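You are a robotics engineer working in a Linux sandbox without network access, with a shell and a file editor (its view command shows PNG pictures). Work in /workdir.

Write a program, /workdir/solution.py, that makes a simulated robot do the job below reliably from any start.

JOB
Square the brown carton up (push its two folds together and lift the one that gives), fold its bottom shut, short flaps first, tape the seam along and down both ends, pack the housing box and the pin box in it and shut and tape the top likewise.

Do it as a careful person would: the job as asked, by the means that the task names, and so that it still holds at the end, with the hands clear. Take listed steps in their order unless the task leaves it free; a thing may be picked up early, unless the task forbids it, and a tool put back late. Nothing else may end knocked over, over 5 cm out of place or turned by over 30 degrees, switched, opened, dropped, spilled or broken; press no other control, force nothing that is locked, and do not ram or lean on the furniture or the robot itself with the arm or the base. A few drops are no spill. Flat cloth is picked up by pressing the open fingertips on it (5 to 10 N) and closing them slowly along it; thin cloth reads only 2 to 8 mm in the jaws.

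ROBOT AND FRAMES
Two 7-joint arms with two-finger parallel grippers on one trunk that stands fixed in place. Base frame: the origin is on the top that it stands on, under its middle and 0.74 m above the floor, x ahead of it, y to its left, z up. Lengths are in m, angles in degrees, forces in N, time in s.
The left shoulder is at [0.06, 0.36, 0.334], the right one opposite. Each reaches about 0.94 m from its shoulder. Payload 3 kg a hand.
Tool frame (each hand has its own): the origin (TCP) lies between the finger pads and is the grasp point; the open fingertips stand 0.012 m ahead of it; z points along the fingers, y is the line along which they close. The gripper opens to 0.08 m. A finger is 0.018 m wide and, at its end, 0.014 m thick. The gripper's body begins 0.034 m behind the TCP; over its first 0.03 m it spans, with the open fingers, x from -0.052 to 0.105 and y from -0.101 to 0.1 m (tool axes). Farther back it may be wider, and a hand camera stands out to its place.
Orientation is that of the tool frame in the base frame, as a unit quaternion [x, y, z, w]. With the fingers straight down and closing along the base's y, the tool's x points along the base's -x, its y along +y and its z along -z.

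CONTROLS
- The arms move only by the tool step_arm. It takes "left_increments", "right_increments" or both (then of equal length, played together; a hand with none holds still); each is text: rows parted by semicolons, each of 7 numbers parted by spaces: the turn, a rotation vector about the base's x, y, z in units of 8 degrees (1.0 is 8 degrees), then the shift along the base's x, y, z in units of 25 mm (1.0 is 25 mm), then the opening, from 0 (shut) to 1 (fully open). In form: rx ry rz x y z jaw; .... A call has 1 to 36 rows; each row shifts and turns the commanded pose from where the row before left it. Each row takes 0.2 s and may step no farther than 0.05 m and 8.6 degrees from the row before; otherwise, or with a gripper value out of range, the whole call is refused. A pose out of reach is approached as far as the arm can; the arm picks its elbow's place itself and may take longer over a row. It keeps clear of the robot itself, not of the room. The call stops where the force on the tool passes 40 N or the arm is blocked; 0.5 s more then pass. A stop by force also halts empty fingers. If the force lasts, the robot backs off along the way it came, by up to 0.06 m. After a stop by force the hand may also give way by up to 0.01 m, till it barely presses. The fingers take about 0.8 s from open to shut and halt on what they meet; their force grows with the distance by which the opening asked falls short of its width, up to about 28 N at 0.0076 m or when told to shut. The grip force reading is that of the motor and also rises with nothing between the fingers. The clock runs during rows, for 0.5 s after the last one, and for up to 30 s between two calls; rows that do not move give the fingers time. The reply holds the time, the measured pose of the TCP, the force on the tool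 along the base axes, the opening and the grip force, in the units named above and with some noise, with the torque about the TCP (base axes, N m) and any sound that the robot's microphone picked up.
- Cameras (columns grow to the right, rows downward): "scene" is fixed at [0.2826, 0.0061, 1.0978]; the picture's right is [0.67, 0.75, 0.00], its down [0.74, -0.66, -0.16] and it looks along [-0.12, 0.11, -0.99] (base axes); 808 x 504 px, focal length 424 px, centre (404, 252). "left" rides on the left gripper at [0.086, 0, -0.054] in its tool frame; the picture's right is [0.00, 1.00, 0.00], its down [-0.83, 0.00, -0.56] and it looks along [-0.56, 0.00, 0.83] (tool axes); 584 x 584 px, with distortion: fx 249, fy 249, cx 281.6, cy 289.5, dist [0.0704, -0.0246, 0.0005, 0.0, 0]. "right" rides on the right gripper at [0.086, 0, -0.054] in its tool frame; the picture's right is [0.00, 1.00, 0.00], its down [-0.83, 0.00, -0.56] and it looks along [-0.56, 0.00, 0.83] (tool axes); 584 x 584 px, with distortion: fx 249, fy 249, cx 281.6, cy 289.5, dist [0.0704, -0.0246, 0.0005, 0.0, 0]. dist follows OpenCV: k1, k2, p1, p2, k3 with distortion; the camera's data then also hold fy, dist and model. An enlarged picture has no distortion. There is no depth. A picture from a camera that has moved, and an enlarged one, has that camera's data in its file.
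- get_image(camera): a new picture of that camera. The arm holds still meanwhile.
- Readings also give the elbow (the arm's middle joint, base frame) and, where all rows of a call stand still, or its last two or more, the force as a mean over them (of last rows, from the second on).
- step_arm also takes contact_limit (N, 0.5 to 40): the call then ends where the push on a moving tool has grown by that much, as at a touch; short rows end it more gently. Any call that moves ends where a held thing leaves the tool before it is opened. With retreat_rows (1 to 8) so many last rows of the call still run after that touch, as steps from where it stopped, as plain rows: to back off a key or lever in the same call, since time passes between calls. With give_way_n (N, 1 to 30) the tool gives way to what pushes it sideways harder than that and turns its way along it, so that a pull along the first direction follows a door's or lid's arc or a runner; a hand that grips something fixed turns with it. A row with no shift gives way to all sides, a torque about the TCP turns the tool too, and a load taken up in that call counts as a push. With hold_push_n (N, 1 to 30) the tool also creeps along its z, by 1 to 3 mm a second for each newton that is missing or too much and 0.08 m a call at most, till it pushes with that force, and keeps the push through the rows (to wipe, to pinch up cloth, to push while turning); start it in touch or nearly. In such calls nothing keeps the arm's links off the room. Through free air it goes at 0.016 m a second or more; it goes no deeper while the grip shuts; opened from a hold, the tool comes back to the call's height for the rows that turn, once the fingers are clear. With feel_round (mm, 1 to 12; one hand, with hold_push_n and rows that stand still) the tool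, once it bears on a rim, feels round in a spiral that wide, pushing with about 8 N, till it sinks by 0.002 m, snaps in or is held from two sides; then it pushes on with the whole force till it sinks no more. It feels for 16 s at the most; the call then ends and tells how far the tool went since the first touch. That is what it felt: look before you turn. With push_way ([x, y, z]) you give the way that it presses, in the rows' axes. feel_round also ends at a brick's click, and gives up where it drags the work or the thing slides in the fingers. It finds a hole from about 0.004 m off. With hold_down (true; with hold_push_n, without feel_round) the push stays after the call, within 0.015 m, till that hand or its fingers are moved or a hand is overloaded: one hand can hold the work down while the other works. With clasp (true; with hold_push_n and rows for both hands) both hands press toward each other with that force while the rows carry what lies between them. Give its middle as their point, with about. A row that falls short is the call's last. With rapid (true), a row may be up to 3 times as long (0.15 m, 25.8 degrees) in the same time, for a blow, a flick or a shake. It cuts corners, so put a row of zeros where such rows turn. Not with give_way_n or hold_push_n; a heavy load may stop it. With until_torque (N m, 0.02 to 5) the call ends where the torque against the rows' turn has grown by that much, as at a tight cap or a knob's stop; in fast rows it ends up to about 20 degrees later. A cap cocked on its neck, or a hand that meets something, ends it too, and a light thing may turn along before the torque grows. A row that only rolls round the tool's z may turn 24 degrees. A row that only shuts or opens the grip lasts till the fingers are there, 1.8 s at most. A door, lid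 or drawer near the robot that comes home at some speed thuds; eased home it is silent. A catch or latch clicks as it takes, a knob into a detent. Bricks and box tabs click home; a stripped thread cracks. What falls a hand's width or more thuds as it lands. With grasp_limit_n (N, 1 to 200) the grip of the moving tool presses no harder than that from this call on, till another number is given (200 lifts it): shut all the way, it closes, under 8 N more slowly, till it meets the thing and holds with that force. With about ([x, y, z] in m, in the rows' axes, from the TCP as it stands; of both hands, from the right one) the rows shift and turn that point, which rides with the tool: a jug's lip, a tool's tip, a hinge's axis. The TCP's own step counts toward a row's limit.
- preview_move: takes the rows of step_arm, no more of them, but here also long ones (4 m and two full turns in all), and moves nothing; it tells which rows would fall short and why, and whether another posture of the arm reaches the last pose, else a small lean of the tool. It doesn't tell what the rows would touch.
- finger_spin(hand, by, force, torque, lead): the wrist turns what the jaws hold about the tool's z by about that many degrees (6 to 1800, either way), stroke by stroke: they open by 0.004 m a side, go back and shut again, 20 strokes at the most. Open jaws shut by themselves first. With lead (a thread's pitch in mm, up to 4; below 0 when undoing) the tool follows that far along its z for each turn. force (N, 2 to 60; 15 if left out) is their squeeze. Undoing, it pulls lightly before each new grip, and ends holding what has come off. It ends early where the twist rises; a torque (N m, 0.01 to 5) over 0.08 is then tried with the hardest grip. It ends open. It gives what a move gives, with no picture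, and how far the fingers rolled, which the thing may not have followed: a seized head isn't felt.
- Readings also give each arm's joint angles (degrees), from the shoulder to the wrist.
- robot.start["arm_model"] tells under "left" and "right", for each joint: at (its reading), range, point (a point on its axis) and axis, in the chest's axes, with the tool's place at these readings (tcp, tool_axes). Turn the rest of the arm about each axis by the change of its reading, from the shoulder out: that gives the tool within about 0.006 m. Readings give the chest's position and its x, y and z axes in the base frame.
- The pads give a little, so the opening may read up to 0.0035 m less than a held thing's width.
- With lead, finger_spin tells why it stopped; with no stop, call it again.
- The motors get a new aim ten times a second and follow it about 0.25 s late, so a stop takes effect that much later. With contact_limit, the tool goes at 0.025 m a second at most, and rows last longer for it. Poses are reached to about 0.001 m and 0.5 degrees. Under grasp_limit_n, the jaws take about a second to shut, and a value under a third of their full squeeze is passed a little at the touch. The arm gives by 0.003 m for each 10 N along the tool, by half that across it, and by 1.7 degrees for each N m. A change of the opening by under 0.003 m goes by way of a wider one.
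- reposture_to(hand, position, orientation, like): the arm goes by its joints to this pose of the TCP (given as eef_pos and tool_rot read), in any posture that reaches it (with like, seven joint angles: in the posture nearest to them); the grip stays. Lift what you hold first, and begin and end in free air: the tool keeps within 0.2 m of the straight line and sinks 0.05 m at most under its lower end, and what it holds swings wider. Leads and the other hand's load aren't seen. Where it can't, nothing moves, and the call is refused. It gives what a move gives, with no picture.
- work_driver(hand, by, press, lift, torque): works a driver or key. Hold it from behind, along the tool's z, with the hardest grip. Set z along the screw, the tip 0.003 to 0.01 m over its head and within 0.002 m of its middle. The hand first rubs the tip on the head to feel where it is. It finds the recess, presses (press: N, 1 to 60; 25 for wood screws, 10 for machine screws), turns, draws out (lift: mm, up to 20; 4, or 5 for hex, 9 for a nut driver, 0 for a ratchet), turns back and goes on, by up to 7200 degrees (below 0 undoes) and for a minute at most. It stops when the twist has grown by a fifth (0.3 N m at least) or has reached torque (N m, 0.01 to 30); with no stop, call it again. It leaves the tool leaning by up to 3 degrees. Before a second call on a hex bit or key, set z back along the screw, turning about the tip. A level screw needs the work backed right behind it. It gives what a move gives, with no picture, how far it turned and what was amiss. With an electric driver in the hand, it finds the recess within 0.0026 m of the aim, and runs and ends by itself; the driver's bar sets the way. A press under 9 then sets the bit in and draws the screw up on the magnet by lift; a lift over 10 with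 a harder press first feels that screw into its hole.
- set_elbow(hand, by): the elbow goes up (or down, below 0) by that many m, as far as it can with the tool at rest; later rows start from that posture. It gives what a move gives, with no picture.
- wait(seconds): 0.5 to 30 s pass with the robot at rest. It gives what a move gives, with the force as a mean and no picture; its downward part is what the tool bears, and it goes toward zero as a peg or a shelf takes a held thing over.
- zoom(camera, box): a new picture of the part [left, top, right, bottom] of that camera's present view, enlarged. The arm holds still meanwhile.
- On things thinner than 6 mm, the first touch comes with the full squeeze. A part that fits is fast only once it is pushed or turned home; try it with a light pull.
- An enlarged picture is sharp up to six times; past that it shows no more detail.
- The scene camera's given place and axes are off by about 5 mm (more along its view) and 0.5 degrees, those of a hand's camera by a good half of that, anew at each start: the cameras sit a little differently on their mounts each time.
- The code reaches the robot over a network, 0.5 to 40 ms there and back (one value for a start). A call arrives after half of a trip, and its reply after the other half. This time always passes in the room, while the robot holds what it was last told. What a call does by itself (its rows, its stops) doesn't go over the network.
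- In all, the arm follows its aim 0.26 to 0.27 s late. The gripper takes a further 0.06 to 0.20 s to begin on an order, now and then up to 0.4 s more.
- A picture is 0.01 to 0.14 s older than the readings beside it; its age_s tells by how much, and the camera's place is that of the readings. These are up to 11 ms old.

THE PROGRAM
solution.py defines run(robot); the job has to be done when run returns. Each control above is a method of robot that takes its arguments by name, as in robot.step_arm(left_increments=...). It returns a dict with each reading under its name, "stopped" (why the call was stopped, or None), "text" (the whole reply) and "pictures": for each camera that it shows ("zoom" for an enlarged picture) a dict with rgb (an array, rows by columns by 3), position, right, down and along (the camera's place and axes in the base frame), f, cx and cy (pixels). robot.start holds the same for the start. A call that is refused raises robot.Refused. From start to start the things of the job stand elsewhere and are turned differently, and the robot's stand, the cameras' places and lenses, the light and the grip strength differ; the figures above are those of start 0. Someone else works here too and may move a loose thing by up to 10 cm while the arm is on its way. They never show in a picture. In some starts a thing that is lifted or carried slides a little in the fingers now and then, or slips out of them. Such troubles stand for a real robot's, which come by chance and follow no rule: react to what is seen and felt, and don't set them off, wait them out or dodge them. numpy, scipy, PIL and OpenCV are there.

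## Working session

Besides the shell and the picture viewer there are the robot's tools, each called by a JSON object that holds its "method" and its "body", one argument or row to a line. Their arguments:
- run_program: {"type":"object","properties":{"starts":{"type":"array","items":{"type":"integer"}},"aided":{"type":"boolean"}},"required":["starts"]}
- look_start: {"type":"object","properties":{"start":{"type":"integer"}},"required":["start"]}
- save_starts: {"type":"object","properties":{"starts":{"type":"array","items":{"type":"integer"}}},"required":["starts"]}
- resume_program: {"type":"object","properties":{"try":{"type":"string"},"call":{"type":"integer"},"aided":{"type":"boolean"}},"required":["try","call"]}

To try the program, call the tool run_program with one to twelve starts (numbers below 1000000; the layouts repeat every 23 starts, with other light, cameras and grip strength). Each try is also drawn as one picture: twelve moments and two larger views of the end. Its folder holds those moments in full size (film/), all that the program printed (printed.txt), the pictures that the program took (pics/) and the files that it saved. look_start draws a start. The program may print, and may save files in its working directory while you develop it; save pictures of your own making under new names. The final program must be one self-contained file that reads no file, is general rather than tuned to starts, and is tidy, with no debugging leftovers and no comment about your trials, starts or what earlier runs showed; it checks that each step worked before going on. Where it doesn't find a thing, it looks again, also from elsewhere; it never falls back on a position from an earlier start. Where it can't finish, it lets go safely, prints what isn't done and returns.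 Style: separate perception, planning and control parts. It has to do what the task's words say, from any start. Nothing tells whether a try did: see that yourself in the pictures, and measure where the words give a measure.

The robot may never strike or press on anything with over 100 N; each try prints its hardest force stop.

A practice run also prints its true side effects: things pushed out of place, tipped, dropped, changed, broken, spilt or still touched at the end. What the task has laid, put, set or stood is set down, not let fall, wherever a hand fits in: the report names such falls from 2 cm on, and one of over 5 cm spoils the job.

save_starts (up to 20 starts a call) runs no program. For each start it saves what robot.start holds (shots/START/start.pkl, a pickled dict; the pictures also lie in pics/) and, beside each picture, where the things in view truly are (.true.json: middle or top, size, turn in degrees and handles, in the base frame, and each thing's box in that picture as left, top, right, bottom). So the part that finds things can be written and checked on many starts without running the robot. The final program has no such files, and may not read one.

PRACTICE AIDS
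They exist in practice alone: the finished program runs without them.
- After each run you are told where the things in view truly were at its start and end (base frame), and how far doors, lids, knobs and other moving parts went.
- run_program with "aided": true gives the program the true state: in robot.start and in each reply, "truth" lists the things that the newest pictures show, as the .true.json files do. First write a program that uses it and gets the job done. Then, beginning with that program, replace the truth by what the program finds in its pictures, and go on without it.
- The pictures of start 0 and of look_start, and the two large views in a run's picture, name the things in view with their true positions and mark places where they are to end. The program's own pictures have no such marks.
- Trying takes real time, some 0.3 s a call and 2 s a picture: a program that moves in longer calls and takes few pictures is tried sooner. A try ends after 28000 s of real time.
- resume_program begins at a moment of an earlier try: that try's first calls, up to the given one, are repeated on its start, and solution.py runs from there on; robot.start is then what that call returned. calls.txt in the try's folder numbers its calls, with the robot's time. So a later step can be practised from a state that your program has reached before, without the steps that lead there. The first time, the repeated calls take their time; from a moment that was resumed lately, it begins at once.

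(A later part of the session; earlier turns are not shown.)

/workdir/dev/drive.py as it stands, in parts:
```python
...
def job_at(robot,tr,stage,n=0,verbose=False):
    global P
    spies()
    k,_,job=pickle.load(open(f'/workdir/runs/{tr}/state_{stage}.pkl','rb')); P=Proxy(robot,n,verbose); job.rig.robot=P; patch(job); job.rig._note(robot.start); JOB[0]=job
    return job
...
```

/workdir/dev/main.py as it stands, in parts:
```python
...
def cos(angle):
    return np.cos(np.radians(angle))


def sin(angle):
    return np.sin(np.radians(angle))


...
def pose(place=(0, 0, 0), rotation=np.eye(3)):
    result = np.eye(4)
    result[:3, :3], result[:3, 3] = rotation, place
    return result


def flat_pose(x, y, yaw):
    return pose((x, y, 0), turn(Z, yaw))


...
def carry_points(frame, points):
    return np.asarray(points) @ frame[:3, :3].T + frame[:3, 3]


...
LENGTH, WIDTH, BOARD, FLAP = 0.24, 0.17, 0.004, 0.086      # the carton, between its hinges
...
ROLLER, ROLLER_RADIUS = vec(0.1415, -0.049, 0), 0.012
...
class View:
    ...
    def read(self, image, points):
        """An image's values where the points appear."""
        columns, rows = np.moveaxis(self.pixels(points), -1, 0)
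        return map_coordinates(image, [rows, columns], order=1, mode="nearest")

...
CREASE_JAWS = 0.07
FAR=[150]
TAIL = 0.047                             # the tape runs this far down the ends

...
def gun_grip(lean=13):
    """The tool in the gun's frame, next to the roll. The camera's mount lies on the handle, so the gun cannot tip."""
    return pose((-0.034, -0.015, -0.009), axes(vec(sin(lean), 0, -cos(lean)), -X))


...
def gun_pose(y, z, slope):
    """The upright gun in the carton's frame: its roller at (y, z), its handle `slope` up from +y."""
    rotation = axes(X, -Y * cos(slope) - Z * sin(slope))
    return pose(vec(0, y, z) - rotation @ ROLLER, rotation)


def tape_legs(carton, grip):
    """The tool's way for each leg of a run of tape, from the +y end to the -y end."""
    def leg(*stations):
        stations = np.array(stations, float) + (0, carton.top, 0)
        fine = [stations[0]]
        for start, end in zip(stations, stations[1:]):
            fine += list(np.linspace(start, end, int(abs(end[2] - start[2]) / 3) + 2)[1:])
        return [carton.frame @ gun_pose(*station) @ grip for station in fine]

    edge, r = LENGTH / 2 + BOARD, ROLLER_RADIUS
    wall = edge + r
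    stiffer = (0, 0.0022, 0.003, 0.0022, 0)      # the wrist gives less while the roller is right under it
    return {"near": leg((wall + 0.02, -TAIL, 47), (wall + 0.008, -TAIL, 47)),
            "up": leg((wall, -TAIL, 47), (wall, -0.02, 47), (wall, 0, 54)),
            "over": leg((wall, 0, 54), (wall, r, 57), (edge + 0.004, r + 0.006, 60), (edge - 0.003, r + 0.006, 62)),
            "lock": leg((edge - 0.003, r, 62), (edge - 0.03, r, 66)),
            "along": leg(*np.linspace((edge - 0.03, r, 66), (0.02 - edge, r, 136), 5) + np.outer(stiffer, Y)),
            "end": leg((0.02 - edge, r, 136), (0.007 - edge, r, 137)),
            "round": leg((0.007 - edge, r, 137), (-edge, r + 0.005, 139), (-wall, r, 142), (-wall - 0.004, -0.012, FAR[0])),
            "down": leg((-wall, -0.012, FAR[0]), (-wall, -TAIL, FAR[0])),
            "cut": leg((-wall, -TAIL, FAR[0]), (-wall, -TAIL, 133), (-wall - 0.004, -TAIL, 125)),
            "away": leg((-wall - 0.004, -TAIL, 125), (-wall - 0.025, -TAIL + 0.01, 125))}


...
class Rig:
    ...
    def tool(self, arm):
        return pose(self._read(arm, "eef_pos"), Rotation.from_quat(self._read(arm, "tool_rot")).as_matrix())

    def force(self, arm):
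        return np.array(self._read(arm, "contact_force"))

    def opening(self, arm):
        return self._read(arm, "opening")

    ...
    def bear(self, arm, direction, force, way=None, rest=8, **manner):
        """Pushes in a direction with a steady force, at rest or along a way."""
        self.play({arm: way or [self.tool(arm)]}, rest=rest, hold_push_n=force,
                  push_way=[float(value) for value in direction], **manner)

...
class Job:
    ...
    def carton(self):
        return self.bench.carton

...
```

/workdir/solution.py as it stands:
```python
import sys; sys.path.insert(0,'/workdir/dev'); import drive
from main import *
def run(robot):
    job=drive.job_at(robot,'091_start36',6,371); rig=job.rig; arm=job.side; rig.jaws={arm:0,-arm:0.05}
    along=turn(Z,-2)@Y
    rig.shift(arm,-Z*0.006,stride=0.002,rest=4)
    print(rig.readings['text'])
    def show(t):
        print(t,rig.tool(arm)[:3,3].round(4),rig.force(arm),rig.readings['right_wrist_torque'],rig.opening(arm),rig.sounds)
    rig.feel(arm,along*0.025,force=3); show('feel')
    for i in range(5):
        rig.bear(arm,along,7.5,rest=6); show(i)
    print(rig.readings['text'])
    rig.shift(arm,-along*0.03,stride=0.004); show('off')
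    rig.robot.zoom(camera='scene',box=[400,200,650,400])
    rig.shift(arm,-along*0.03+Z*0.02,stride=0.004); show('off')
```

```bash
cd /workdir; cat dev/lg.py; grep == runs/091_start36/log.txt runs/091_start39/log.txt runs/089_start82/log.txt; cat dev/d2.sh; cat dev/build.py
```

```text
import sys,glob,re
d=sorted(glob.glob(f'/workdir/runs/{sys.argv[1]}*'))[0]; a,b=(int(x) for x in sys.argv[2:4]) if len(sys.argv)>3 else (0,99999); n=0
for l in open(d+'/log.txt'):
    m=re.match(r'   \[(\d+)',l) or re.search(r'call (\d+)',l)
    if m: n=int(m.group(1))
    if not a<=n<=b: continue
    if len(sys.argv)<4 and re.match(r'   \[\d+\] [lr] p',l) and 'limit at' not in l and 'slip' not in l and 'left the' not in l and 'reach' not in l: continue
    l=l.rstrip()
    if 'q' not in sys.argv: l=re.sub(r' q\[[^\]]*\]','',l)
    for x,y in (("the force on the tool changed by as much as was asked; the commanded pose now lies on the row's line, as far along as the tool got",'TOUCH'),("(the readings are from after the stop); the commanded pose is now the measured one",''),("'hold_push_n'",'push'),("'contact_limit'",'lim'),(', ',','),('the force on the tool passed its limit at','FORCE'),('REFUSED reposture_to it found no way there; nothing moved','REFUSED')): l=l.replace(x,y)
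    print(re.sub(r'(?<![0-9])0[.]','.',l.strip())[:250])
runs/091_start36/log.txt:== 0 look the table over call 0 t 0
runs/091_start36/log.txt:== 1 set the boxes aside call 33 t 57
runs/091_start36/log.txt:== 2 square the carton up call 67 t 129
runs/091_start36/log.txt:== 3 stand it bottom up call 157 t 315
runs/091_start36/log.txt:== 4 fold the bottom's short flaps call 180 t 360
runs/091_start36/log.txt:== 5 fold the bottom's long flaps call 233 t 474
runs/091_start36/log.txt:== 6 tape the bottom call 262 t 536
runs/091_start39/log.txt:== 0 look the table over call 0 t 0
runs/091_start39/log.txt:== 1 set the boxes aside call 35 t 61
runs/091_start39/log.txt:== 2 square the carton up call 68 t 134
runs/091_start39/log.txt:== 3 stand it bottom up call 152 t 322
runs/091_start39/log.txt:== 4 fold the bottom's short flaps call 177 t 369
runs/091_start39/log.txt:== 5 fold the bottom's long flaps call 227 t 479
runs/091_start39/log.txt:== 6 tape the bottom call 256 t 541
runs/089_start82/log.txt:== 0 look the table over call 0 t 0
runs/089_start82/log.txt:== 1 set the boxes aside call 33 t 57
runs/089_start82/log.txt:== 2 square the carton up call 67 t 128
runs/089_start82/log.txt:== 3 stand it bottom up call 152 t 307
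runs/089_start82/log.txt:== 4 fold the bottom's short flaps call 177 t 353
runs/089_start82/log.txt:== 5 fold the bottom's long flaps call 229 t 464
runs/089_start82/log.txt:== 6 tape the bottom call 258 t 525
cd /workdir; python3 dev/build.py; cd dev; export OMP_NUM_THREADS=1 OPENBLAS_NUM_THREADS=1
(python3 dry.py $1 $3 > /tmp/a.txt 2>&1 & python3 dry.py $2 $3 > /tmp/b.txt 2>&1; wait); cat /tmp/a.txt /tmp/b.txt
import glob,sys
def source(): return '\n\n'.join(open(f).read() for f in sorted(glob.glob('/workdir/src/[a-z]_*.py')))
if __name__=='__main__':
    s=source(); open('/workdir/dev/main.py','w').write(s); compile(s,'main','exec')
    if len(sys.argv)>1: open('/workdir/solution.py','w').write(s)
```

```bash
cd /workdir; python3 dev/lg.py 091_start36 330 400; echo; python3 dev/lg.py 091_start39 320 400 | cut -c1-220; cat runs/092_start36/printed.txt | cut -c1-200 | head -50
```

```text
[330] l p[.1844,-.0715,.2032] F[-.3,.5,9.4] rp
[331] l p[.1848,-.0716,.2032] F[.4,.8,8.9] rp
[332] l p[.1845,-.0715,.2032] F[.2,-.2,10.8] rp
[333] l p[.1848,-.0715,.2031] F[-.2,1.1,12.3] rp
[334] l p[.1845,-.0715,.2031] F[.0,.8,12.6] rp
[335] l p[.184,-.0712,.2033] F[-1.2,-1.4,12.0] rp
[336] l p[.1843,-.0713,.2032] F[-.4,1.2,12.8] rp
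[337] l p[.1845,-.0712,.2033] F[-.7,.7,9.1] rp
[338] l p[.1843,-.0713,.2033] F[-1.5,2.4,10.3] rp
[339] l p[.1844,-.0713,.2033] F[-.9,1.3,9.8] rp
[340] l p[.184,-.0713,.2033] F[-1.4,1.7,13.1] rp
[341] l p[.1842,-.0713,.2033] F[-.7,2.0,12.1] rp
[342] l p[.1844,-.0713,.2032] F[.2,1.8,12.3] rp
[343] l p[.1845,-.0713,.2033] F[.4,1.1,12.6] rp
[344] l p[.1842,-.0713,.2033] F[-.8,1.9,9.7] o.0408 r p[.2011,.2389,.2488] F[.3,-.8,-4.3] o.022 g21
[345] l p[.1844,-.0716,.2034] F[-1.0,-3.6,7.5] o.0408 r p[.201,.2298,.2496] F[-.2,.1,-3.5] o.022 g20 {lim: 3} heard: rip stopped in row 8 (right hand): TOUCH
[346] l p[.1845,-.0717,.2033] F[-.9,-1.8,12.1] o.0408 r p[.2005,.2282,.2493] F[.4,4.0,-3.2] o.022 g21 {push: np.float64(5.168571428571429)}
[347] l p[.1845,-.0718,.2033] F[-.9,-1.7,11.4] o.0408 r p[.1993,.2128,.3134] F[.6,1.5,-2.8] o.0222 g21 {push: np.float64(5.168571428571429)} heard: rip,rip
[348] l p[.1845,-.0717,.2033] F[-.9,-1.7,11.3] o.0408 r p[.1968,.1798,.3486] F[-1.0,-.4,-4.2] o.0221 g21
[349] l p[.1845,-.0717,.2033] F[-.2,-1.5,11.4] o.0408 r p[.1969,.1792,.3368] F[.2,.6,2.1] o.0221 g21 {push: np.float64(6.202285714285715)} heard: rip
[350] l p[.1845,-.0717,.2033] F[-.4,-2.8,11.8] o.0408 r p[.1944,.1427,.3416] F[.4,.6,1.7] o.0222 g22 {push: np.float64(6.202285714285715)} heard: rip,rip
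[351] l p[.1836,-.0698,.2923] F[-.8,.0,-.3] o.0412
[356] r p[.1943,.1424,.3415] F[-.5,-.1,1.6] o.0222 g21 {push: np.float64(6.202285714285715)}
[357] r p[.1858,.0245,.3682] F[-.2,.5,6.2] o.0234 g21 {push: np.float64(6.202285714285715)} heard: rip,rip,rip
[358] r p[.1754,-.1007,.3759] F[.3,.1,.4] o.0218 g21 {push: np.float64(6.202285714285715)} heard: rip,rip
[359] r p[.1652,-.2215,.3568] F[.7,.4,-.7] o.0218 g21 {push: np.float64(6.202285714285715)} heard: rip,rip,rip
[360] r p[.1627,-.2604,.3461] F[.9,.0,-3.8] o.0218 g21 {push: np.float64(6.202285714285715)} heard: rip
[365] l p[.1523,-.0066,.4025] F[-.6,-.2,-1.1] o.05
[366] l p[.1528,-.0061,.2179] F[-.9,-.8,-.1] o.05
[367] l p[.1528,-.0068,.201] F[1.4,-.2,.1] o.0498 {lim: 2.5} stopped in row 11 (left hand): TOUCH
[368] l p[.1527,-.0068,.2007] F[.1,3.7,11.5] o.0498 {push: 11,'hold_down': True}
[369] l p[.1527,-.0069,.2007] F[-.1,3.5,12.4] o.0498 r p[.1632,-.2605,.3439] F[.0,.0,.8] o.0218 g21 {push: np.float64(6.202285714285715)}
[370] l p[.1527,-.0069,.2007] F[.2,3.5,11.6] o.0498 r p[.1625,-.2766,.3421] F[-1.6,-2.3,-.5] o.0218 g21 {push: np.float64(6.202285714285715)}
[371] l p[.1527,-.0069,.2007] F[1.0,2.9,11.8] o.0498 r p[.1585,-.3086,.3181] F[.0,-.1,-4.7] o.0218 g21
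[372] l p[.1527,-.007,.2007] F[-.5,2.9,11.7] o.0498 r p[.1595,-.2924,.3174] F[-.5,-1.1,-4.5] o.0222 g21 {lim: 3} stopped in row 11 (right hand): TOUCH
[373] l p[.1527,-.007,.2007] F[.9,2.8,11.4] o.0498 r p[.16,-.2905,.3174] F[-.8,-2.6,-4.2] o.0223 g22 {push: np.float64(5.168571428571429)}
[374] l p[.1527,-.007,.2007] F[.0,2.9,11.6] o.0498 r p[.1602,-.288,.2739] F[-1.2,-3.6,-4.0] o.0227 g21 {push: np.float64(5.168571428571429)}
[375] l p[.1527,-.007,.2007] F[.7,2.3,12.5] o.0498 r p[.1606,-.2858,.2738] F[-1.0,-2.3,-3.6] o.0229 g22 {push: np.float64(5.168571428571429)}
[376] l p[.1527,-.007,.2007] F[.3,2.6,11.3] o.0498 r p[.1633,-.249,.3001] F[.4,-4.6,-.7] o.023 g21 {push: np.float64(5.168571428571429)} heard: snap
[377] l p[.1527,-.007,.2007] F[1.5,3.0,11.9] o.0498 r p[.1619,-.2686,.3104] F[-.3,-.1,-3.7] o.023 g21
[378] l p[.1528,-.0057,.3984] F[1.1,.1,-.7] o.05
[382] plan right .24 [-97,11,-1,164,-128,-16,19]
[384] REFUSED right [-81,-11,5,138,-79,32,17] [-125,-6,7,128,-128,-14,37] jm:19.009 dex:.010 base:.247@0/10 s12-3 self:.168@0/10 s12-2 other:.475@9/10 s1-0
[385] r p[.0696,-.9335,.3736] F[-.3,.2,-4.8] o.0221 g21
[386] REFUSED right [-85,1,-10,149,-114,0,22] [-97,11,-1,164,-128,-16,19] jm:9.939 dex:.010 base:.010 base:.026@9/10 s24-1 self:.085@9/10 s13-1 other:.503@9/10 s1-0
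[387] r p[.1427,-.5597,.0728] F[-.2,-.2,-5.1] o.0221 g21
[388] r p[.143,-.5613,.0354] F[-.1,.2,-4.3] o.0221 g21
[389] r p[.1428,-.5612,.0191] F[.3,-.5,-3.5] o.0221 g21 {lim: 2.5} stopped in row 10 (right hand): TOUCH
[390] r p[.1419,-.561,.0194] F[-.2,-.1,.2] o.0599
[391] r p[.1443,-.5615,.0702] F[-.1,-.2,.0] o.0599
[397|pic30] fit_carton [.19,-.051,-2.112,-1.779,90.0,89.973,90.072,89.767] a.90 v1.00 |
[397|pic30] seam_taped True |

[320] l p[.2002,-.1262,.3569] F[.9,-.7,1.9] o.0217 g21 {push: np.float64(6.093)} heard: rip,rip,rip
[321] l p[.2017,-.1649,.3456] F[-.2,-.5,-1.5] o.0217 g21 {push: np.float64(6.093)}
[322] reposture_to heard: rip
[328] r p[.1511,.0335,.4055] F[.7,-.4,-.3] o.0498
[329] r p[.1501,.0836,.2234] F[-.5,-.6,.5] o.0498
[330] r p[.1509,.0836,.204] F[.1,-.4,.1] o.0497 {lim: 2.5} stopped in row 12 (right hand): TOUCH
[331] r p[.1505,.0841,.2035] F[-1.3,-5.8,14.2] o.0489 {push: 11,'hold_down': True}
[332] l p[.2015,-.1647,.3447] F[-.1,-1.0,2.9] o.0217 g21 r p[.1505,.084,.2036] F[.4,-.4,9.6] o.0489 {push: np.float64(6.093)}
[333] l p[.2025,-.1801,.3428] F[-.1,1.2,1.5] o.0217 g21 r p[.1505,.084,.2036] F[.5,.2,10.0] o.0489 {push: np.float64(6.093)}
[334] l p[.204,-.2127,.3169] F[.9,.5,-4.6] o.0217 g20 r p[.1505,.0841,.2036] F[-.1,-1.2,9.7] o.0489
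[335] l p[.2033,-.196,.3174] F[-.8,-1.6,-3.8] o.0226 g21 r p[.1505,.0841,.2036] F[-.5,-.2,10.2] o.0489 {lim: 3} stopped in row 12 (left hand): TOUCH
[336] l p[.2028,-.1917,.3173] F[.7,-3.2,-3.7] o.0235 g21 r p[.1505,.0841,.2036] F[-.4,-.1,10.7] o.0489 {push: np.float64(5.077500000000001)}
[337] l p[.2029,-.1886,.2742] F[1.1,-2.6,-4.1] o.0237 g21 r p[.1504,.0843,.2034] F[-.2,.2,9.9] o.0489 {push: np.float64(5.077500000000001)}
[338] l p[.2025,-.1857,.2742] F[.5,-3.5,-4.2] o.0241 g21 r p[.1504,.0843,.2034] F[.1,-.2,10.2] o.049 {push: np.float64(5.077500000000001)}
[339] l p[.2014,-.1535,.301] F[-.2,-3.6,-2.0] o.0241 g21 r p[.1504,.0843,.2034] F[1.0,.2,9.9] o.049 {push: np.float64(5.077500000000001)} heard: snap
[340] l p[.2018,-.1739,.3088] F[.3,-.5,-3.3] o.0239 g21 r p[.1504,.0843,.2034] F[-.7,1.3,9.9] o.049
[341] r p[.151,.0326,.4019] F[-.1,.3,.1] o.05
[355] plan left .50 [-65,18,5,148,152,-25,-24]
[357] REFUSED left [-51,15,14,98,113,16,4] [-92,5,6,98,147,-28,-39] jm:5.000 dex:.012 base:.277@0/10 s8-8 self:.291@9/10 s16-4 other:.472@0/10 s0-0
[358] l p[.375,.9965,.4626] F[-.2,.2,-4.0] o.0223 g21
[362] l p[.1146,.6071,.0351] F[.5,.1,-4.4] o.0223 g21
[363] l p[.1143,.6068,.02] F[-.6,.5,-2.8] o.0223 g21 {lim: 2.5} stopped in row 10 (left hand): TOUCH
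[364] l p[.1143,.6068,.02] F[.0,1.2,-.9] o.0603
[365] l p[.1141,.6073,.0701] F[-.6,-.1,.3] o.0603
[372|pic27] fit_carton [.198,.046,3.428,-2.179,89.872,89.887,89.654,90.039] a.91 v1.00 |
[372|pic27] seam_taped True |
[379|pic28] end_taped True |
[387|pic29] end_taped False |
While trying to tape the bottom: the tape does not lie along the seam and down both ends.
[388] l p[.2472,-.1017,.2708] F[-.2,-.3,-.3] o.0719
[389] l p[.2463,-.1021,.3197] F[-.3,.9,-.4] o.0719
[390] r p[.412,-.3598,.7908] F[.3,-.3,-.5] o.0617
[396|pic30] fit_carton [.199,.046,3.432,-2.144,89.737,89.754,89.248,90.103] a.91 v1.00 |
[398|pic31] fit_carton [.199,.046,3.42,-2.198,89.585,89.598,88.856,90.146] a.91 v1.00 |
[398|pic31] seam_taped True |
0 [ 0.1594 -0.2968  0.31  ] [ 0.8  0.1 -3.6] [-0.26, 0.06, 0.0] 0.0222 []
1 [ 0.1585 -0.2954  0.3103] [-0.3 -0.3 -4.7] [-0.22, 0.05, 0.0] 0.0222 []
2 [ 0.1587 -0.2949  0.3099] [ 0.1 -0.6 -3.3] [-0.27, 0.04, 0.01] 0.0222 []
3 [ 0.1588 -0.2935  0.3095] [-0.6 -2.3 -3.2] [-0.52, 0.11, 0.02] 0.0222 []
4 [ 0.159  -0.293   0.3098] [-0.5 -2.7 -4.1] [-0.54, 0.1, -0.04] 0.0222 []
5 [ 0.1593 -0.292   0.3103] [-0.7 -3.5 -3.8] [-0.65, 0.1, -0.03] 0.0222 []
6 [ 0.1598 -0.291   0.3104] [-0.6 -3.  -3.4] [-0.65, 0.14, -0.05] 0.0223 []
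7 [ 0.1588 -0.2893  0.3098] [-0.2 -3.9 -3.6] [-0.68, 0.08, 0.05] 0.0221 []
8 [ 0.1592 -0.2882  0.31  ] [-0.9 -3.3 -4.3] [-0.66, 0.13, 0.02] 0.0226 []
9 [ 0.1586 -0.2866  0.3094] [-0.1 -4.  -4.4] [-0.66, 0.13, 0.01] 0.0227 []
10 [ 0.1589 -0.2856  0.31  ] [-1.2 -1.7 -3.8] [-0.67, 0.12, 0.01] 0.0227 []
11 [ 0.159  -0.284   0.3105] [-0.8 -2.5 -4.1] [-0.72, 0.09, -0.01] 0.0232 []
12 [ 0.1593 -0.2832  0.3108] [ 0.1 -4.8 -3. ] [-0.74, 0.15, 0.05] 0.0233 []
13 [ 0.1586 -0.2826  0.31  ] [ 0.5 -3.4 -3.6] [-0.73, 0.09, -0.01] 0.0236 []
14 [ 0.159  -0.2817  0.3105] [-0.1 -2.5 -2.8] [-0.73, 0.07, 0.02] 0.0237 []
15 [ 0.1581 -0.2799  0.3103] [-0.5 -2.7 -4.8] [-0.75, 0.06, -0.03] 0.0237 []
16 [ 0.1584 -0.2791  0.31  ] [ 0.2 -3.1 -4.7] [-0.72, 0.08, -0.01] 0.0235 []
17 [ 0.1585 -0.2779  0.3103] [-0.1 -4.5 -4. ] [-0.73, 0.14, 0.04] 0.0236 []
18 [ 0.1583 -0.276   0.3103] [ 0.2 -3.4 -4. ] [-0.76, 0.05, -0.05] 0.0242 []
   [392] l p[0.1518, -0.0065, 0.2008] F[0.2, 2.8, 11.9] o0.0497 q[-31, 58, 104, 153, -63, 68, 26] r p[0.1585, -0.275, 0.3097] F[-0.3, -3.6, -3.1] o0.0244 g21 q[-1, -21, 5, 159, 21, 121, -38]  heard: r
19 [ 0.1585 -0.275   0.3097] [-0.3 -3.6 -3.1] [-0.78, 0.09, -0.01] 0.0244 ['rip']
20 [ 0.1588 -0.2741  0.3104] [-0.3 -3.5 -3.4] [-0.8, 0.1, 0.0] 0.0244 []
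   [394] l p[0.1518, -0.0065, 0.2008] F[-0.7, 3.2, 11.2] o0.0497 q[-31, 58, 104, 153, -63, 68, 26] r p[0.1591, -0.2735, 0.3105] F[0.0, -6.7, -0.4] o0.0244 g21 q[0, -21, 5, 159, 21, 122, -38]  heard: s
21 [ 0.1591 -0.2735  0.3105] [ 0.  -6.7 -0.4] [-0.82, 0.16, 0.04] 0.0244 ['snap']
22 [ 0.1598 -0.272   0.3117] [-0.2 -8.2  2.4] [-0.79, 0.1, 0.08] 0.0247 []
23 [ 0.1589 -0.2709  0.3119] [-1.5 -9.8  6.2] [-0.76, -0.12, 0.07] 0.0246 []
24 [ 0.1586 -0.2704  0.3125] [ -0.1 -10.    5.9] [-0.73, -0.13, 0.04] 0.025 []
25 [ 0.1594 -0.2687  0.3133] [ -1.9 -11.1   8.7] [-0.69, -0.11, 0.11] 0.025 []
```

```bash
cd /workdir; for r in 091_start34 091_start47 089_start38 090_start82; do echo $r; python3 dev/lg.py $r 0 9999 | grep -B7 -A1 "heard:.*snap" | sed 's/np.float64//' | cut -c1-200; done; sed -n 40,60p runs/092_start36/printed.txt | cut -c1-200; ls runs/092_start36/pics | tail -4
```

```text
091_start34
[361] l p[.1533,-.0047,.2008] F[.0,3.1,11.3] o.0496 r p[.1671,-.2581,.3434] F[.0,-.5,3.4] o.022 g43 {push: (9.0)}
[362] l p[.1533,-.0047,.2008] F[-.6,1.2,11.1] o.0496 r p[.1661,-.2728,.3409] F[.6,.7,2.7] o.022 g43 {push: (9.0)}
[363] l p[.1533,-.0048,.2008] F[.1,2.0,11.1] o.0496 r p[.1634,-.3055,.3151] F[-.5,-.3,-4.6] o.022 g43
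[364] l p[.1533,-.0048,.2008] F[.0,2.8,10.3] o.0496 r p[.1644,-.2955,.3156] F[-.4,-1.3,-4.8] o.022 g43 {lim: 3} heard: rip stopped in row 8 (right hand): TOUCH
[365] l p[.1533,-.0047,.2008] F[.1,2.0,10.5] o.0496 r p[.1646,-.2925,.3155] F[-.7,-5.6,-4.2] o.022 g43 {push: (7.5)}
[366] l p[.1534,-.0046,.2008] F[-.8,3.0,10.8] o.0496 r p[.1648,-.2901,.2719] F[-1.1,-7.7,-4.6] o.022 g43 {push: (7.5)} heard: rip,rip
[367] l p[.1534,-.0045,.2008] F[1.2,3.4,12.1] o.0496 r p[.165,-.2897,.2721] F[-.5,-7.8,-3.2] o.0223 g43 {push: (7.5)}
[368] l p[.1534,-.0046,.2008] F[.8,3.2,11.2] o.0496 r p[.1664,-.2531,.2983] F[-1.5,-5.7,-3.2] o.0219 g43 {push: (7.5)} heard: snap
[369] l p[.1534,-.0046,.2008] F[1.3,2.6,10.9] o.0496 r p[.1653,-.2727,.3085] F[.3,.5,-4.0] o.0219 g43
--
[708] l p[.1759,.0502,.117] F[.0,.0,.1] o.05 {lim: 2.5} stopped in row 12 (left hand): TOUCH
[709] l p[.176,.0502,.1168] F[-1.8,3.0,10.7] o.05 {push: 11,'hold_down': True}
[710] l p[.176,.0501,.1168] F[-2.4,2.5,11.2] o.05 r p[.1652,-.2321,.2589] F[-.5,.2,4.0] o.022 g43 {push: (9.0)}
[711] l p[.176,.0501,.1168] F[-2.3,2.9,9.9] o.05 r p[.1643,-.2473,.2569] F[1.3,-.3,4.8] o.022 g43 {push: (9.0)}
[712] l p[.176,.0501,.1168] F[-1.7,2.9,11.1] o.05 r p[.1615,-.2813,.2314] F[-.4,-.4,-4.2] o.022 g43
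[713] l p[.176,.0501,.1168] F[-1.2,2.9,9.9] o.05 r p[.163,-.27,.2307] F[-.1,-1.7,-4.6] o.022 g43 {lim: 3} heard: rip stopped in row 8 (right hand): TOUCH
[714] l p[.176,.0501,.1168] F[-1.6,3.2,10.3] o.05 r p[.1628,-.2664,.2313] F[.1,-6.6,-2.9] o.022 g43 {push: (7.5)}
[715] l p[.1761,.0501,.1168] F[-.7,2.5,11.3] o.05 r p[.1631,-.2652,.1876] F[-.4,-7.7,-3.1] o.022 g43 {push: (7.5)} heard: rip,rip,snap,rip
[716] l p[.1761,.0501,.1168] F[-.9,2.7,11.2] o.05 r p[.1631,-.2652,.1876] F[-.7,-6.7,-3.8] o.022 g43 {push: (7.5)}
[717] l p[.1761,.0501,.1168] F[-1.0,3.1,10.5] o.05 r p[.1647,-.229,.214] F[.7,-3.8,-3.2] o.022 g43 {push: (7.5)} heard: snap
[718] l p[.1761,.0501,.1168] F[-1.6,2.4,10.1] o.05 r p[.1644,-.2488,.2235] F[-.5,-.5,-4.3] o.022 g43
091_start47
[339] l p[.2027,-.1637,.3431] F[.6,.5,2.8] o.022 g26 r p[.1501,.0855,.2036] F[1.1,-3.6,11.4] o.0501 {push: (7.164000000000001)}
[340] l p[.2046,-.1793,.3411] F[.5,1.3,1.3] o.022 g26 r p[.15,.0855,.2036] F[.3,-3.2,11.1] o.0501 {push: (7.164000000000001)}
[341] l p[.2063,-.2119,.3157] F[.0,.7,-3.3] o.022 g26 r p[.15,.0856,.2036] F[1.1,-3.0,11.1] o.0501
[342] l p[.2056,-.2022,.3168] F[.0,-.2,-4.3] o.022 g26 r p[.1499,.0863,.2035] F[.5,-1.4,10.6] o.0501 {lim: 3} stopped in row 7 (left hand): TOUCH
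[343] l p[.2059,-.1988,.3167] F[.2,-4.3,-4.0] o.0222 g26 r p[.1498,.0866,.2035] F[1.6,1.2,9.6] o.0501 {push: (5.970000000000001)} heard: rip
[344] l p[.2057,-.1955,.273] F[-.3,-3.5,-3.5] o.0225 g26 r p[.1498,.0867,.2035] F[.7,.7,9.5] o.0501 {push: (5.970000000000001)} heard: rip,rip
[345] l p[.2051,-.1926,.2736] F[-.4,-4.4,-3.4] o.023 g26 r p[.1498,.0867,.2035] F[.8,.8,10.4] o.0501 {push: (5.970000000000001)}
[346] l p[.2035,-.1555,.2998] F[.5,-4.9,-2.0] o.023 g26 r p[.1499,.0868,.2035] F[-.6,-.1,10.0] o.0501 {push: (5.970000000000001)} heard: snap
[347] l p[.2047,-.1758,.3088] F[.8,-.7,-4.0] o.023 g26 r p[.15,.0867,.2035] F[-.3,-.9,10.0] o.0501
--
[664] r p[.1486,.0856,.1191] F[.1,.7,.7] o.0501 {lim: 2.5} stopped in row 10 (right hand): TOUCH
[665] r p[.1485,.0857,.1188] F[1.6,-5.3,11.4] o.0501 {push: 11,'hold_down': True}
[666] l p[.175,-.1665,.2604] F[.8,-.4,2.6] o.0221 g26 r p[.1485,.0857,.1188] F[.3,-4.5,11.5] o.0501 {push: (7.273285714285715)}
[667] l p[.1754,-.1808,.2582] F[.5,.8,1.4] o.0221 g26 r p[.1485,.0857,.1188] F[.7,-4.2,11.1] o.0501 {push: (7.273285714285715)}
[668] l p[.1739,-.2138,.233] F[-.5,.5,-4.8] o.0221 g26 r p[.1485,.0858,.1188] F[.2,-3.7,11.0] o.0501
[669] l p[.174,-.2058,.2328] F[.1,-.3,-4.5] o.0221 g26 r p[.1487,.0866,.1187] F[.4,-1.8,10.5] o.0501 {lim: 3} heard: rip stopped in row 7 (left hand): TOUCH
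[670] l p[.1743,-.2015,.2328] F[-.4,-3.9,-3.5] o.0223 g26 r p[.1486,.0866,.1187] F[.6,-2.1,10.6] o.0501 {push: (6.061071428571429)}
[671] l p[.1745,-.1969,.1893] F[-.2,-4.7,-4.4] o.0225 g26 r p[.1486,.0867,.1187] F[1.0,-.8,11.8] o.0501 {push: (6.061071428571429)} heard: rip,rip,snap,rip
[672] l p[.1747,-.1946,.1899] F[-.7,-4.7,-4.0] o.0231 g27 r p[.1486,.0868,.1187] F[1.3,-1.0,10.6] o.0501 {push: (6.061071428571429)}
[673] l p[.1759,-.1594,.2168] F[-.5,-4.6,-1.7] o.0231 g26 r p[.1486,.0868,.1187] F[.8,-.6,11.0] o.0501 {push: (6.061071428571429)} heard: snap
[674] l p[.1754,-.179,.2254] F[.0,-.9,-5.4] o.0231 g26 r p[.1486,.0868,.1187] F[-.1,-.3,10.9] o.0501
089_start38
[390] l p[.1503,.005,.2007] F[.5,2.9,12.3] o.0499 r p[.1726,-.2509,.341] F[-.6,.9,3.0] o.0217 g28 {push: 9}
[391] l p[.1503,.005,.2007] F[.2,3.1,12.5] o.0499 r p[.172,-.2674,.3381] F[.6,-3.1,-2.1] o.0217 g28 {push: 9}
[392] l p[.1503,.0049,.2007] F[.5,1.8,11.3] o.0499 r p[.1708,-.2993,.3131] F[-.7,.2,-3.8] o.0217 g28
[393] l p[.1502,.0049,.2007] F[.1,2.2,11.8] o.0499 r p[.171,-.2843,.3141] F[.6,.1,-4.8] o.0219 g28 {lim: 3} stopped in row 10 (right hand): TOUCH
[394] l p[.1502,.0049,.2007] F[.8,2.5,12.0] o.0499 r p[.1714,-.2786,.3139] F[-.6,-4.4,-4.5] o.0224 g28 {push: 7.5} heard: rip
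[395] l p[.1502,.0049,.2007] F[.8,2.9,11.9] o.0499 r p[.1712,-.2714,.27] F[-.1,-5.1,-3.7] o.0232 g28 {push: 7.5} heard: rip
[396] l p[.1502,.0049,.2007] F[.4,2.6,11.8] o.0499 r p[.1719,-.2674,.2703] F[.4,-3.9,-4.6] o.0237 g28 {push: 7.5}
[397] l p[.1502,.0049,.2007] F[.9,3.3,11.7] o.0499 r p[.1735,-.2373,.2971] F[-.5,-6.3,.6] o.0236 g28 {push: 7.5} heard: snap
[398] l p[.1502,.0049,.2007] F[.8,1.8,11.9] o.0499 r p[.172,-.2572,.3069] F[.0,-.1,-4.3] o.0218 g28
--
[728] l p[.1822,.0351,.117] F[.8,.1,.6] o.0496 {lim: 2.5} stopped in row 11 (left hand): TOUCH
[729] l p[.1822,.0351,.1168] F[-2.1,1.1,11.4] o.0496 {push: 11,'hold_down': True}
[730] l p[.1822,.0351,.1168] F[-1.5,.4,11.1] o.0496 r p[.1689,-.2505,.2575] F[-.4,-1.1,4.6] o.0219 g28 {push: 9}
[731] l p[.1822,.0351,.1168] F[-1.5,.9,11.6] o.0496 r p[.1687,-.2659,.2539] F[.0,-2.0,-3.2] o.0219 g28 {push: 9}
[732] l p[.1822,.0351,.1168] F[-.9,1.1,11.3] o.0496 r p[.1657,-.2993,.2294] F[-.5,.3,-5.0] o.0219 g29
[733] l p[.1823,.0351,.1168] F[-1.5,1.6,10.4] o.0496 r p[.1667,-.2825,.2303] F[-.3,-2.1,-4.7] o.0219 g28 {lim: 3} stopped in row 11 (right hand): TOUCH
[734] l p[.1823,.0351,.1168] F[-1.6,1.2,10.2] o.0496 r p[.1668,-.2775,.2302] F[-.3,-4.1,-3.5] o.0222 g28 {push: 7.5} heard: rip
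[735] l p[.1823,.0352,.1168] F[-2.2,1.2,10.7] o.0496 r p[.1674,-.2711,.1867] F[-.7,-3.4,-3.8] o.0234 g28 {push: 7.5} heard: rip,snap,rip
[736] l p[.1823,.0352,.1167] F[-1.7,.5,10.9] o.0496 r p[.1673,-.2673,.1874] F[.5,-4.5,-4.1] o.0238 g28 {push: 7.5} heard: rip
[737] l p[.1823,.0352,.1167] F[-.9,1.4,12.3] o.0496 r p[.1686,-.2361,.2135] F[-.1,-6.8,.2] o.0237 g28 {push: 7.5} heard: snap
[738] l p[.1823,.0352,.1167] F[-1.5,.4,11.1] o.0496 r p[.1681,-.2553,.2227] F[.0,.1,-4.2] o.0218 g28
090_start82
[358] l p[.1535,-.0045,.2012] F[-1.1,.3,.2] o.0502 {lim: 2.5} stopped in row 11 (left hand): TOUCH
[359] l p[.1535,-.0045,.2009] F[.1,3.3,12.7] o.0502 {push: 11,'hold_down': True}
[360] l p[.1535,-.0046,.2009] F[.4,2.4,11.0] o.0502 r p[.1615,-.2554,.3477] F[.7,-.3,1.5] o.0218 g19 {push: 5.97} heard: rip
[361] l p[.1535,-.0046,.2009] F[.2,2.7,11.8] o.0502 r p[.1608,-.2709,.3459] F[.0,.3,1.1] o.0218 g20 {push: 5.97}
[362] l p[.1534,-.0046,.2009] F[1.4,3.6,11.6] o.0502 r p[.1573,-.3036,.3204] F[-1.0,.4,-4.7] o.0218 g20
[363] l p[.1534,-.0046,.2009] F[.4,2.7,11.3] o.0502 r p[.1597,-.2825,.3199] F[.6,-.7,-4.1] o.0239 g20 {lim: 3} heard: rip stopped in row 13 (right hand): TOUCH
[364] l p[.1534,-.0046,.2009] F[.1,2.3,12.0] o.0502 r p[.1601,-.2789,.3208] F[-.4,-2.5,-4.4] o.0243 g20 {push: 4.975}
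[365] l p[.1534,-.0046,.2009] F[.3,3.0,11.2] o.0502 r p[.1604,-.2777,.2771] F[-1.3,-4.5,-2.9] o.0244 g20 {push: 4.975} heard: snap,rip,snap
[366] l p[.1535,-.0046,.2009] F[.5,2.7,12.1] o.0502 r p[.1602,-.2772,.2771] F[-.8,-3.3,-4.2] o.0244 g20 {push: 4.975}ls: cannot access 'runs/092_start36/pics': No such file or directory
```

```bash
cd /workdir; cp -r src src_ctx15; python3 - <<'E'
import sys; sys.path.insert(0,'dev'); from ed import sub
sub('src/e_ways.py','FAR=[150]\n','')
sub('src/e_ways.py','(-edge, r + 0.005, 139), (-wall, r, 142), (-wall - 0.004, -0.012, FAR[0])','(-edge, r + 0.005, 138), (-wall, r, 140), (-wall - 0.004, -0.012, 141)')
s=open('src/e_ways.py').read().replace('FAR[0]','141'); open('src/e_ways.py','w').write(s)
E
python3 dev/build.py
cat > solution.py <<'E'
import sys; sys.path.insert(0,'/workdir/dev'); import drive
from main import *
def run(robot):
    job=drive.job_at(robot,'091_start36',6,370); rig=job.rig; arm=job.side; rig.jaws={arm:0,-arm:0.05}
    C=flat_pose(.19,-.051,-2.1); top=job.carton.top; grip=gun_grip()
    along=C[:3,1]
    def show(t):
        G=np.linalg.inv(C)@rig.tool(arm)@np.linalg.inv(grip)
        print(t,(carry_points(G,ROLLER)-Z*top).round(4),rig.readings.get('right_mean force'),rig.force(arm),rig.readings['right_wrist_torque'],rig.opening(arm),rig.sounds); rig.sounds.clear()
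    def way(*st): return [C@gun_pose(y,z+top,s)@grip for y,z,s in st]
    edge,r=LENGTH/2+BOARD,ROLLER_RADIUS
    show('start')
    rig.bear(arm,-Z,5,way((0.007-edge,r,137),(0.003-edge,r,138)),rest=3,stride=0.001); show('edge')
    def at(p): return (0.003-edge-(r+0.003)*sin(p),-0.005+(r+0.005)*cos(p),138+p/30)
    for p in (0,30,60):
        rig.bear(arm,along*sin(p+15)-Z*cos(p+15),4.5,way(at(p),at(p+15),at(p+30)),rest=3,stride=0.001); show(p)
    for z in (-0.005,-0.015,-0.025,-0.035):
        rig.bear(arm,along,4.5,way((-edge-r,z,141),(-edge-r,z-0.01,141)),rest=3,stride=0.002); show(z)
E
```

```text
(no output)
```

{"method": "resume_program", "body": {
  "try": "091_start36",
  "call": 370
}}

```text
start 36: the program ran to its end; ended at 798 s after 8 calls; force stops 0; side effects: dp carton front bottom is still touched; dp gun is still touched; picture: runs/094_start36/film.png
truly, at the start (base frame, m): housing box middle [0.233, 0.171, 0.015], turned -90.0 degrees; brown carton inside top [0.084, -0.088, 0.089], turned -86.0 degrees; pin box middle [0.039, 0.197, 0.02], turned 114.0 degrees; leaflet middle [0.453, -0.284, 0.133], turned -93.0 degrees; clipboard middle [0.5, 0.38, 0.009], turned -84.0 degrees; brown carton back top flap middle [0.235, -0.247, 0.012], turned to 0.0 degrees (shut 90.0, open 0.0); brown carton front top flap middle [0.222, -0.077, 0.002], turned to 0.0 degrees (shut 90.0, open 0.0); brown carton left top flap middle [0.216, -0.042, 0.009], turned to 0.0 degrees (shut 90.0, open 0.0); brown carton back wall middle [0.142, -0.254, 0.012], turned to 178.0 degrees (shut 90.0, open 0.0)
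truly, at the end (base frame, m): brown carton middle [0.104, -0.042, 0.136], turned -92.0 degrees; housing box middle [0.25, 0.268, 0.015], turned 0.0 degrees; pin box middle [0.264, 0.366, 0.02], turned -180.0 degrees; brown carton front bottom flap middle [0.147, -0.043, 0.187], turned to 90.4 degrees (shut 90.0, open 0.0); brown carton left bottom flap middle [0.192, 0.03, 0.18], turned to 93.9 degrees (shut 90.0, open 0.0); red tape gun middle [0.176, -0.253, 0.246], turned 85.0 degrees; brown carton back bottom flap middle [0.234, -0.053, 0.187], turned to 89.9 degrees (shut 90.0, open 0.0); brown carton left wall middle [0.195, 0.073, 0.136], turned to 87.8 degrees (shut 90.0, open 0.0); brown carton right bottom flap middle [0.189, -0.127, 0.179], turned to 95.8 degrees (shut 90.0, open 0.0); brown carton back wall middle [0.277, -0.055, 0.136], turned to 92.2 degrees (shut 90.0, open 0.0); brown carton right wall middle [0.185, -0.17, 0.136], turned to 87.8 degrees (shut 90.0, open 0.0); brown carton front top flap middle [0.104, -0.042, 0.043], turned to 0.9 degrees (shut 90.0, open 0.0); brown carton right top flap middle [0.185, -0.17, 0.047], turned to 0.6 degrees (shut 90.0, open 0.0); leaflet middle [0.454, -0.283, 0.133], turned -93.0 degrees
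truly, parts that move: brown carton back top flap turns from 90 (shut) to 0 (open) degrees: 0 at the start, -0.2 to 3.9 on the way, 0.4 at the end; brown carton front top flap turns from 90 (shut) to 0 (open) degrees: 0 at the start, -0.1 to 4.3 on the way, 0.9 at the end; brown carton left top flap turns from 90 (shut) to 0 (open) degrees: 0 at the start, 0 to 0.3 on the way, 0.1 at the end; brown carton back wall turns from 90 (shut) to 0 (open) degrees: 178 at the start, 45 to 178 on the way, 92.2 at the end; brown carton left wall turns from 90 (shut) to 0 (open) degrees: 2 at the start, 2 to 135 on the way, 87.8 at the end; brown carton left bottom flap turns from 90 (shut) to 0 (open) degrees: 0 at the start, -0.1 to 162.9 on the way, 93.9 at the end; brown carton front bottom flap turns from 90 (shut) to 0 (open) degrees: 0 at the start, -0.5 to 90.4 on the way, 90.4 at the end; brown carton back bottom flap turns from 90 (shut) to 0 (open) degrees: 0 at the start, -0.2 to 90.4 on the way, 89.9 at the end
start [-0.0068 -0.1229  0.0054] [-0.06, 0.2, -0.08] [ 0.1 -2.6 -1. ] [-0.15, -0.06, -0.07] 0.0222 []
edge [-0.007  -0.1274 -0.0005] [-0.01, -1.6, -2.09] [ 0.5 -3.7  1.3] [-0.3, 0.09, 0.03] 0.0222 []
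0 [-0.0062 -0.1315 -0.0118] [0.05, -0.18, -4.0] [-0.4 -1.7 -4.1] [-0.37, 0.11, 0.03] 0.0222 []
30 [-0.0074 -0.1316 -0.0255] [-0.09, -1.05, -4.21] [-0.8 -2.  -3.8] [-0.46, 0.09, -0.01] 0.0222 []
60 [-0.0066 -0.13   -0.0352] [-0.22, -2.87, -3.82] [-0.4 -3.5 -3.7] [-0.66, 0.13, 0.0] 0.0222 []
-0.005 [-0.0066 -0.1289 -0.0452] [-0.38, -2.88, -3.68] [ 0.4 -3.5 -3.5] [-0.66, 0.11, -0.01] 0.0224 []
-0.015 [-0.0066 -0.1284 -0.0556] [-0.58, -3.26, -3.76] [ 0.  -2.7 -4.8] [-0.66, 0.09, 0.03] 0.0225 []
-0.025 [-0.0071 -0.1272 -0.0659] [-0.15, -3.14, -4.39] [ 0.3 -4.  -4. ] [-0.68, 0.07, 0.01] 0.0226 []
-0.035 [-0.0065 -0.1264 -0.0758] [-0.67, -3.33, -3.78] [-0.6 -3.3 -5. ] [-0.67, 0.07, 0.02] 0.0226 []
```

```bash
cd /workdir; cat > solution.py <<'E'
import sys; sys.path.insert(0,'/workdir/dev'); import drive
from main import *
def run(robot):
    job=drive.job_at(robot,'091_start36',6,369); rig=job.rig; arm=job.side; rig.jaws={arm:0,-arm:0.05}
    C=flat_pose(.1905,-.0485,-2.35); top=job.carton.top; grip=gun_grip()
    along=C[:3,1]
    def show(t):
        G=np.linalg.inv(C)@rig.tool(arm)@np.linalg.inv(grip)
        print(t,(carry_points(G,ROLLER)-Z*top).round(4),rig.readings.get('right_mean force'),rig.force(arm),rig.readings['right_wrist_torque'],rig.opening(arm),rig.sounds); rig.sounds.clear()
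    show('start')
    p=0
    for i in range(26):
        n=-along*sin(p)+Z*cos(p); t=-along*cos(p)-Z*sin(p)
        rig.bear(arm,-n,4.5,[pose(),pose(t*(0.002 if p<85 else 0.006))],rest=4,stride=0.001 if p<85 else 0.002)
        F=np.array(rig.readings['right_mean force'])+Z*4.0
        q=np.degrees(np.arctan2(-F@along,F[2]))
        show((round(p),round(q),round(np.linalg.norm(F),1)))
        p=np.clip(q+4,p,90) if np.linalg.norm(F)>1 else p
        if rig.tool(arm)[2,3]<0.275: break
E
```

```text
(no output)
```

{"method": "resume_program", "body": {
  "try": "091_start36",
  "call": 369
}}

```text
start 36: the program ran to its end; ended at 818 s after 24 calls; force stops 0; side effects: dp carton front bottom is still touched; dp gun is still touched; picture: runs/095_start36/film.png
truly, at the start (base frame, m): housing box middle [0.233, 0.171, 0.015], turned -90.0 degrees; brown carton inside top [0.084, -0.088, 0.089], turned -86.0 degrees; pin box middle [0.039, 0.197, 0.02], turned 114.0 degrees; leaflet middle [0.453, -0.284, 0.133], turned -93.0 degrees; clipboard middle [0.5, 0.38, 0.009], turned -84.0 degrees; brown carton back top flap middle [0.235, -0.247, 0.012], turned to 0.0 degrees (shut 90.0, open 0.0); brown carton front top flap middle [0.222, -0.077, 0.002], turned to 0.0 degrees (shut 90.0, open 0.0); brown carton left top flap middle [0.216, -0.042, 0.009], turned to 0.0 degrees (shut 90.0, open 0.0); brown carton back wall middle [0.142, -0.254, 0.012], turned to 178.0 degrees (shut 90.0, open 0.0)
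truly, at the end (base frame, m): brown carton middle [0.104, -0.042, 0.136], turned -92.0 degrees; housing box middle [0.25, 0.268, 0.015], turned 0.0 degrees; pin box middle [0.264, 0.366, 0.02], turned -180.0 degrees; brown carton front bottom flap middle [0.147, -0.043, 0.187], turned to 90.4 degrees (shut 90.0, open 0.0); brown carton left bottom flap middle [0.192, 0.03, 0.18], turned to 93.9 degrees (shut 90.0, open 0.0); red tape gun middle [0.176, -0.241, 0.258], turned 85.0 degrees; brown carton back bottom flap middle [0.234, -0.053, 0.187], turned to 89.9 degrees (shut 90.0, open 0.0); brown carton left wall middle [0.195, 0.073, 0.136], turned to 87.8 degrees (shut 90.0, open 0.0); brown carton right bottom flap middle [0.189, -0.127, 0.179], turned to 95.8 degrees (shut 90.0, open 0.0); brown carton back wall middle [0.277, -0.055, 0.136], turned to 92.2 degrees (shut 90.0, open 0.0); brown carton front top flap middle [0.104, -0.042, 0.043], turned to 0.9 degrees (shut 90.0, open 0.0); brown carton right wall middle [0.185, -0.17, 0.136], turned to 87.8 degrees (shut 90.0, open 0.0); brown carton right top flap middle [0.185, -0.17, 0.047], turned to 0.6 degrees (shut 90.0, open 0.0); leaflet middle [0.454, -0.283, 0.133], turned -93.0 degrees
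truly, parts that move: brown carton back top flap turns from 90 (shut) to 0 (open) degrees: 0 at the start, -0.2 to 3.9 on the way, 0.4 at the end; brown carton front top flap turns from 90 (shut) to 0 (open) degrees: 0 at the start, -0.1 to 4.3 on the way, 0.9 at the end; brown carton left top flap turns from 90 (shut) to 0 (open) degrees: 0 at the start, 0 to 0.3 on the way, 0.1 at the end; brown carton back wall turns from 90 (shut) to 0 (open) degrees: 178 at the start, 45 to 178 on the way, 92.2 at the end; brown carton left wall turns from 90 (shut) to 0 (open) degrees: 2 at the start, 2 to 135 on the way, 87.8 at the end; brown carton left bottom flap turns from 90 (shut) to 0 (open) degrees: 0 at the start, -0.1 to 162.9 on the way, 93.9 at the end; brown carton front bottom flap turns from 90 (shut) to 0 (open) degrees: 0 at the start, -0.5 to 90.4 on the way, 90.4 at the end; brown carton back bottom flap turns from 90 (shut) to 0 (open) degrees: 0 at the start, -0.2 to 90.4 on the way, 89.9 at the end
np.float64(4.2)) [-0.0063 -0.1282  0.0026] [-0.88, -2.91, -1.09] [-1.  -3.5 -1.8] [-0.41, 0.02, -0.03] 0.0221 []
(49, 64, np.float64(3.4)) [-0.0063 -0.1295 -0.0002] [-0.45, -3.0, -2.53] [-1.1 -2.9 -1.8] [-0.54, 0.09, -0.02] 0.0221 []
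(68, 42, np.float64(5.4)) [-0.0067 -0.1297 -0.0003] [-0.23, -3.63, 0.02] [-0.8 -2.9 -2. ] [-0.25, 0.08, 0.01] 0.0221 []
(68, 40, np.float64(6.2)) [-0.0063 -0.1316 -0.0021] [-0.46, -3.93, 0.72] [ 0.1 -3.7 -0.9] [-0.39, 0.09, -0.04] 0.0221 []
   [381] l p[0.1518, -0.0065, 0.2008] F[0.3, 2.0, 12.8] o0.0499 q[-31, 58, 104, 153, -63, 68, 26] r p[0.1627, -0.2797, 0.3345] F[-0.4, -3.7, -2.1] o0.0221 g20 q[-2, -24, 6, 157, 20, 126, -33] {'hold_push_n': 4.5} heard: rip
(68, 60, np.float64(3.9)) [-0.0062 -0.1335 -0.0054] [-0.24, -3.38, -2.03] [-0.4 -3.7 -2.1] [-0.55, 0.09, 0.0] 0.0221 ['rip']
(68, 74, np.float64(3.0)) [-0.0056 -0.134  -0.0076] [-0.23, -2.86, -3.18] [-0.1 -3.4 -3.5] [-0.56, 0.12, -0.02] 0.0221 []
(78, 83, np.float64(2.7)) [-0.0066 -0.1334 -0.01  ] [-0.03, -2.69, -3.67] [ 0.1 -2.4 -3.9] [-0.63, 0.06, 0.01] 0.0224 []
(87, 90, np.float64(2.8)) [-0.0063 -0.133  -0.0164] [-0.37, -2.82, -4.01] [-0.2 -2.7 -4.3] [-0.65, 0.08, 0.03] 0.0224 []
(90, 97, np.float64(2.9)) [-0.0061 -0.1312 -0.0221] [-0.31, -2.84, -4.36] [-0.1 -2.  -4.3] [-0.62, 0.11, -0.02] 0.0221 []
(90, 84, np.float64(3.2)) [-0.0057 -0.1304 -0.0284] [-0.31, -3.15, -3.67] [-0.4 -2.8 -4.6] [-0.64, 0.11, 0.02] 0.0222 []
(90, 89, np.float64(3.2)) [-0.0059 -0.1293 -0.0348] [-0.48, -3.18, -3.93] [-0.2 -2.6 -3.3] [-0.69, 0.1, 0.04] 0.0225 []
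   [388] l p[0.1518, -0.0065, 0.2008] F[0.6, 2.4, 10.9] o0.0499 q[-31, 58, 104, 153, -63, 68, 26] r p[0.1632, -0.274, 0.3001] F[0.5, -2.8, -3.4] o0.0226 g22 q[-2, -19, 6, 159, 21, 119, -34] {'hold_push_n': 4.5} heard: snap
(90, 86, np.float64(3.5)) [-0.0062 -0.1285 -0.0402] [-0.28, -3.5, -3.73] [ 0.5 -2.8 -3.4] [-0.67, 0.09, 0.05] 0.0226 ['snap']
(90, 82, np.float64(4.1)) [-0.0065 -0.1279 -0.0465] [-0.52, -4.01, -3.43] [ 0.4 -4.2 -4.5] [-0.69, 0.11, 0.05] 0.0226 []
(90, 77, np.float64(4.4)) [-0.0058 -0.128  -0.0521] [-0.38, -4.29, -3.02] [-0.3 -4.5 -2.8] [-0.7, 0.09, 0.08] 0.0226 []
(90, 76, np.float64(4.4)) [-0.0059 -0.128  -0.0583] [-0.48, -4.21, -2.91] [-0.1 -4.6 -3.1] [-0.69, 0.11, 0.0] 0.023 []
(90, 77, np.float64(4.9)) [-0.0059 -0.1279 -0.0639] [-0.58, -4.73, -2.89] [ 0.1 -4.3 -3. ] [-0.71, 0.13, 0.05] 0.023 []
(90, 69, np.float64(6.7)) [-0.0067 -0.1279 -0.0692] [-0.55, -6.18, -1.57] [-0.3 -5.5 -2.6] [-0.49, 0.12, 0.09] 0.023 []
```

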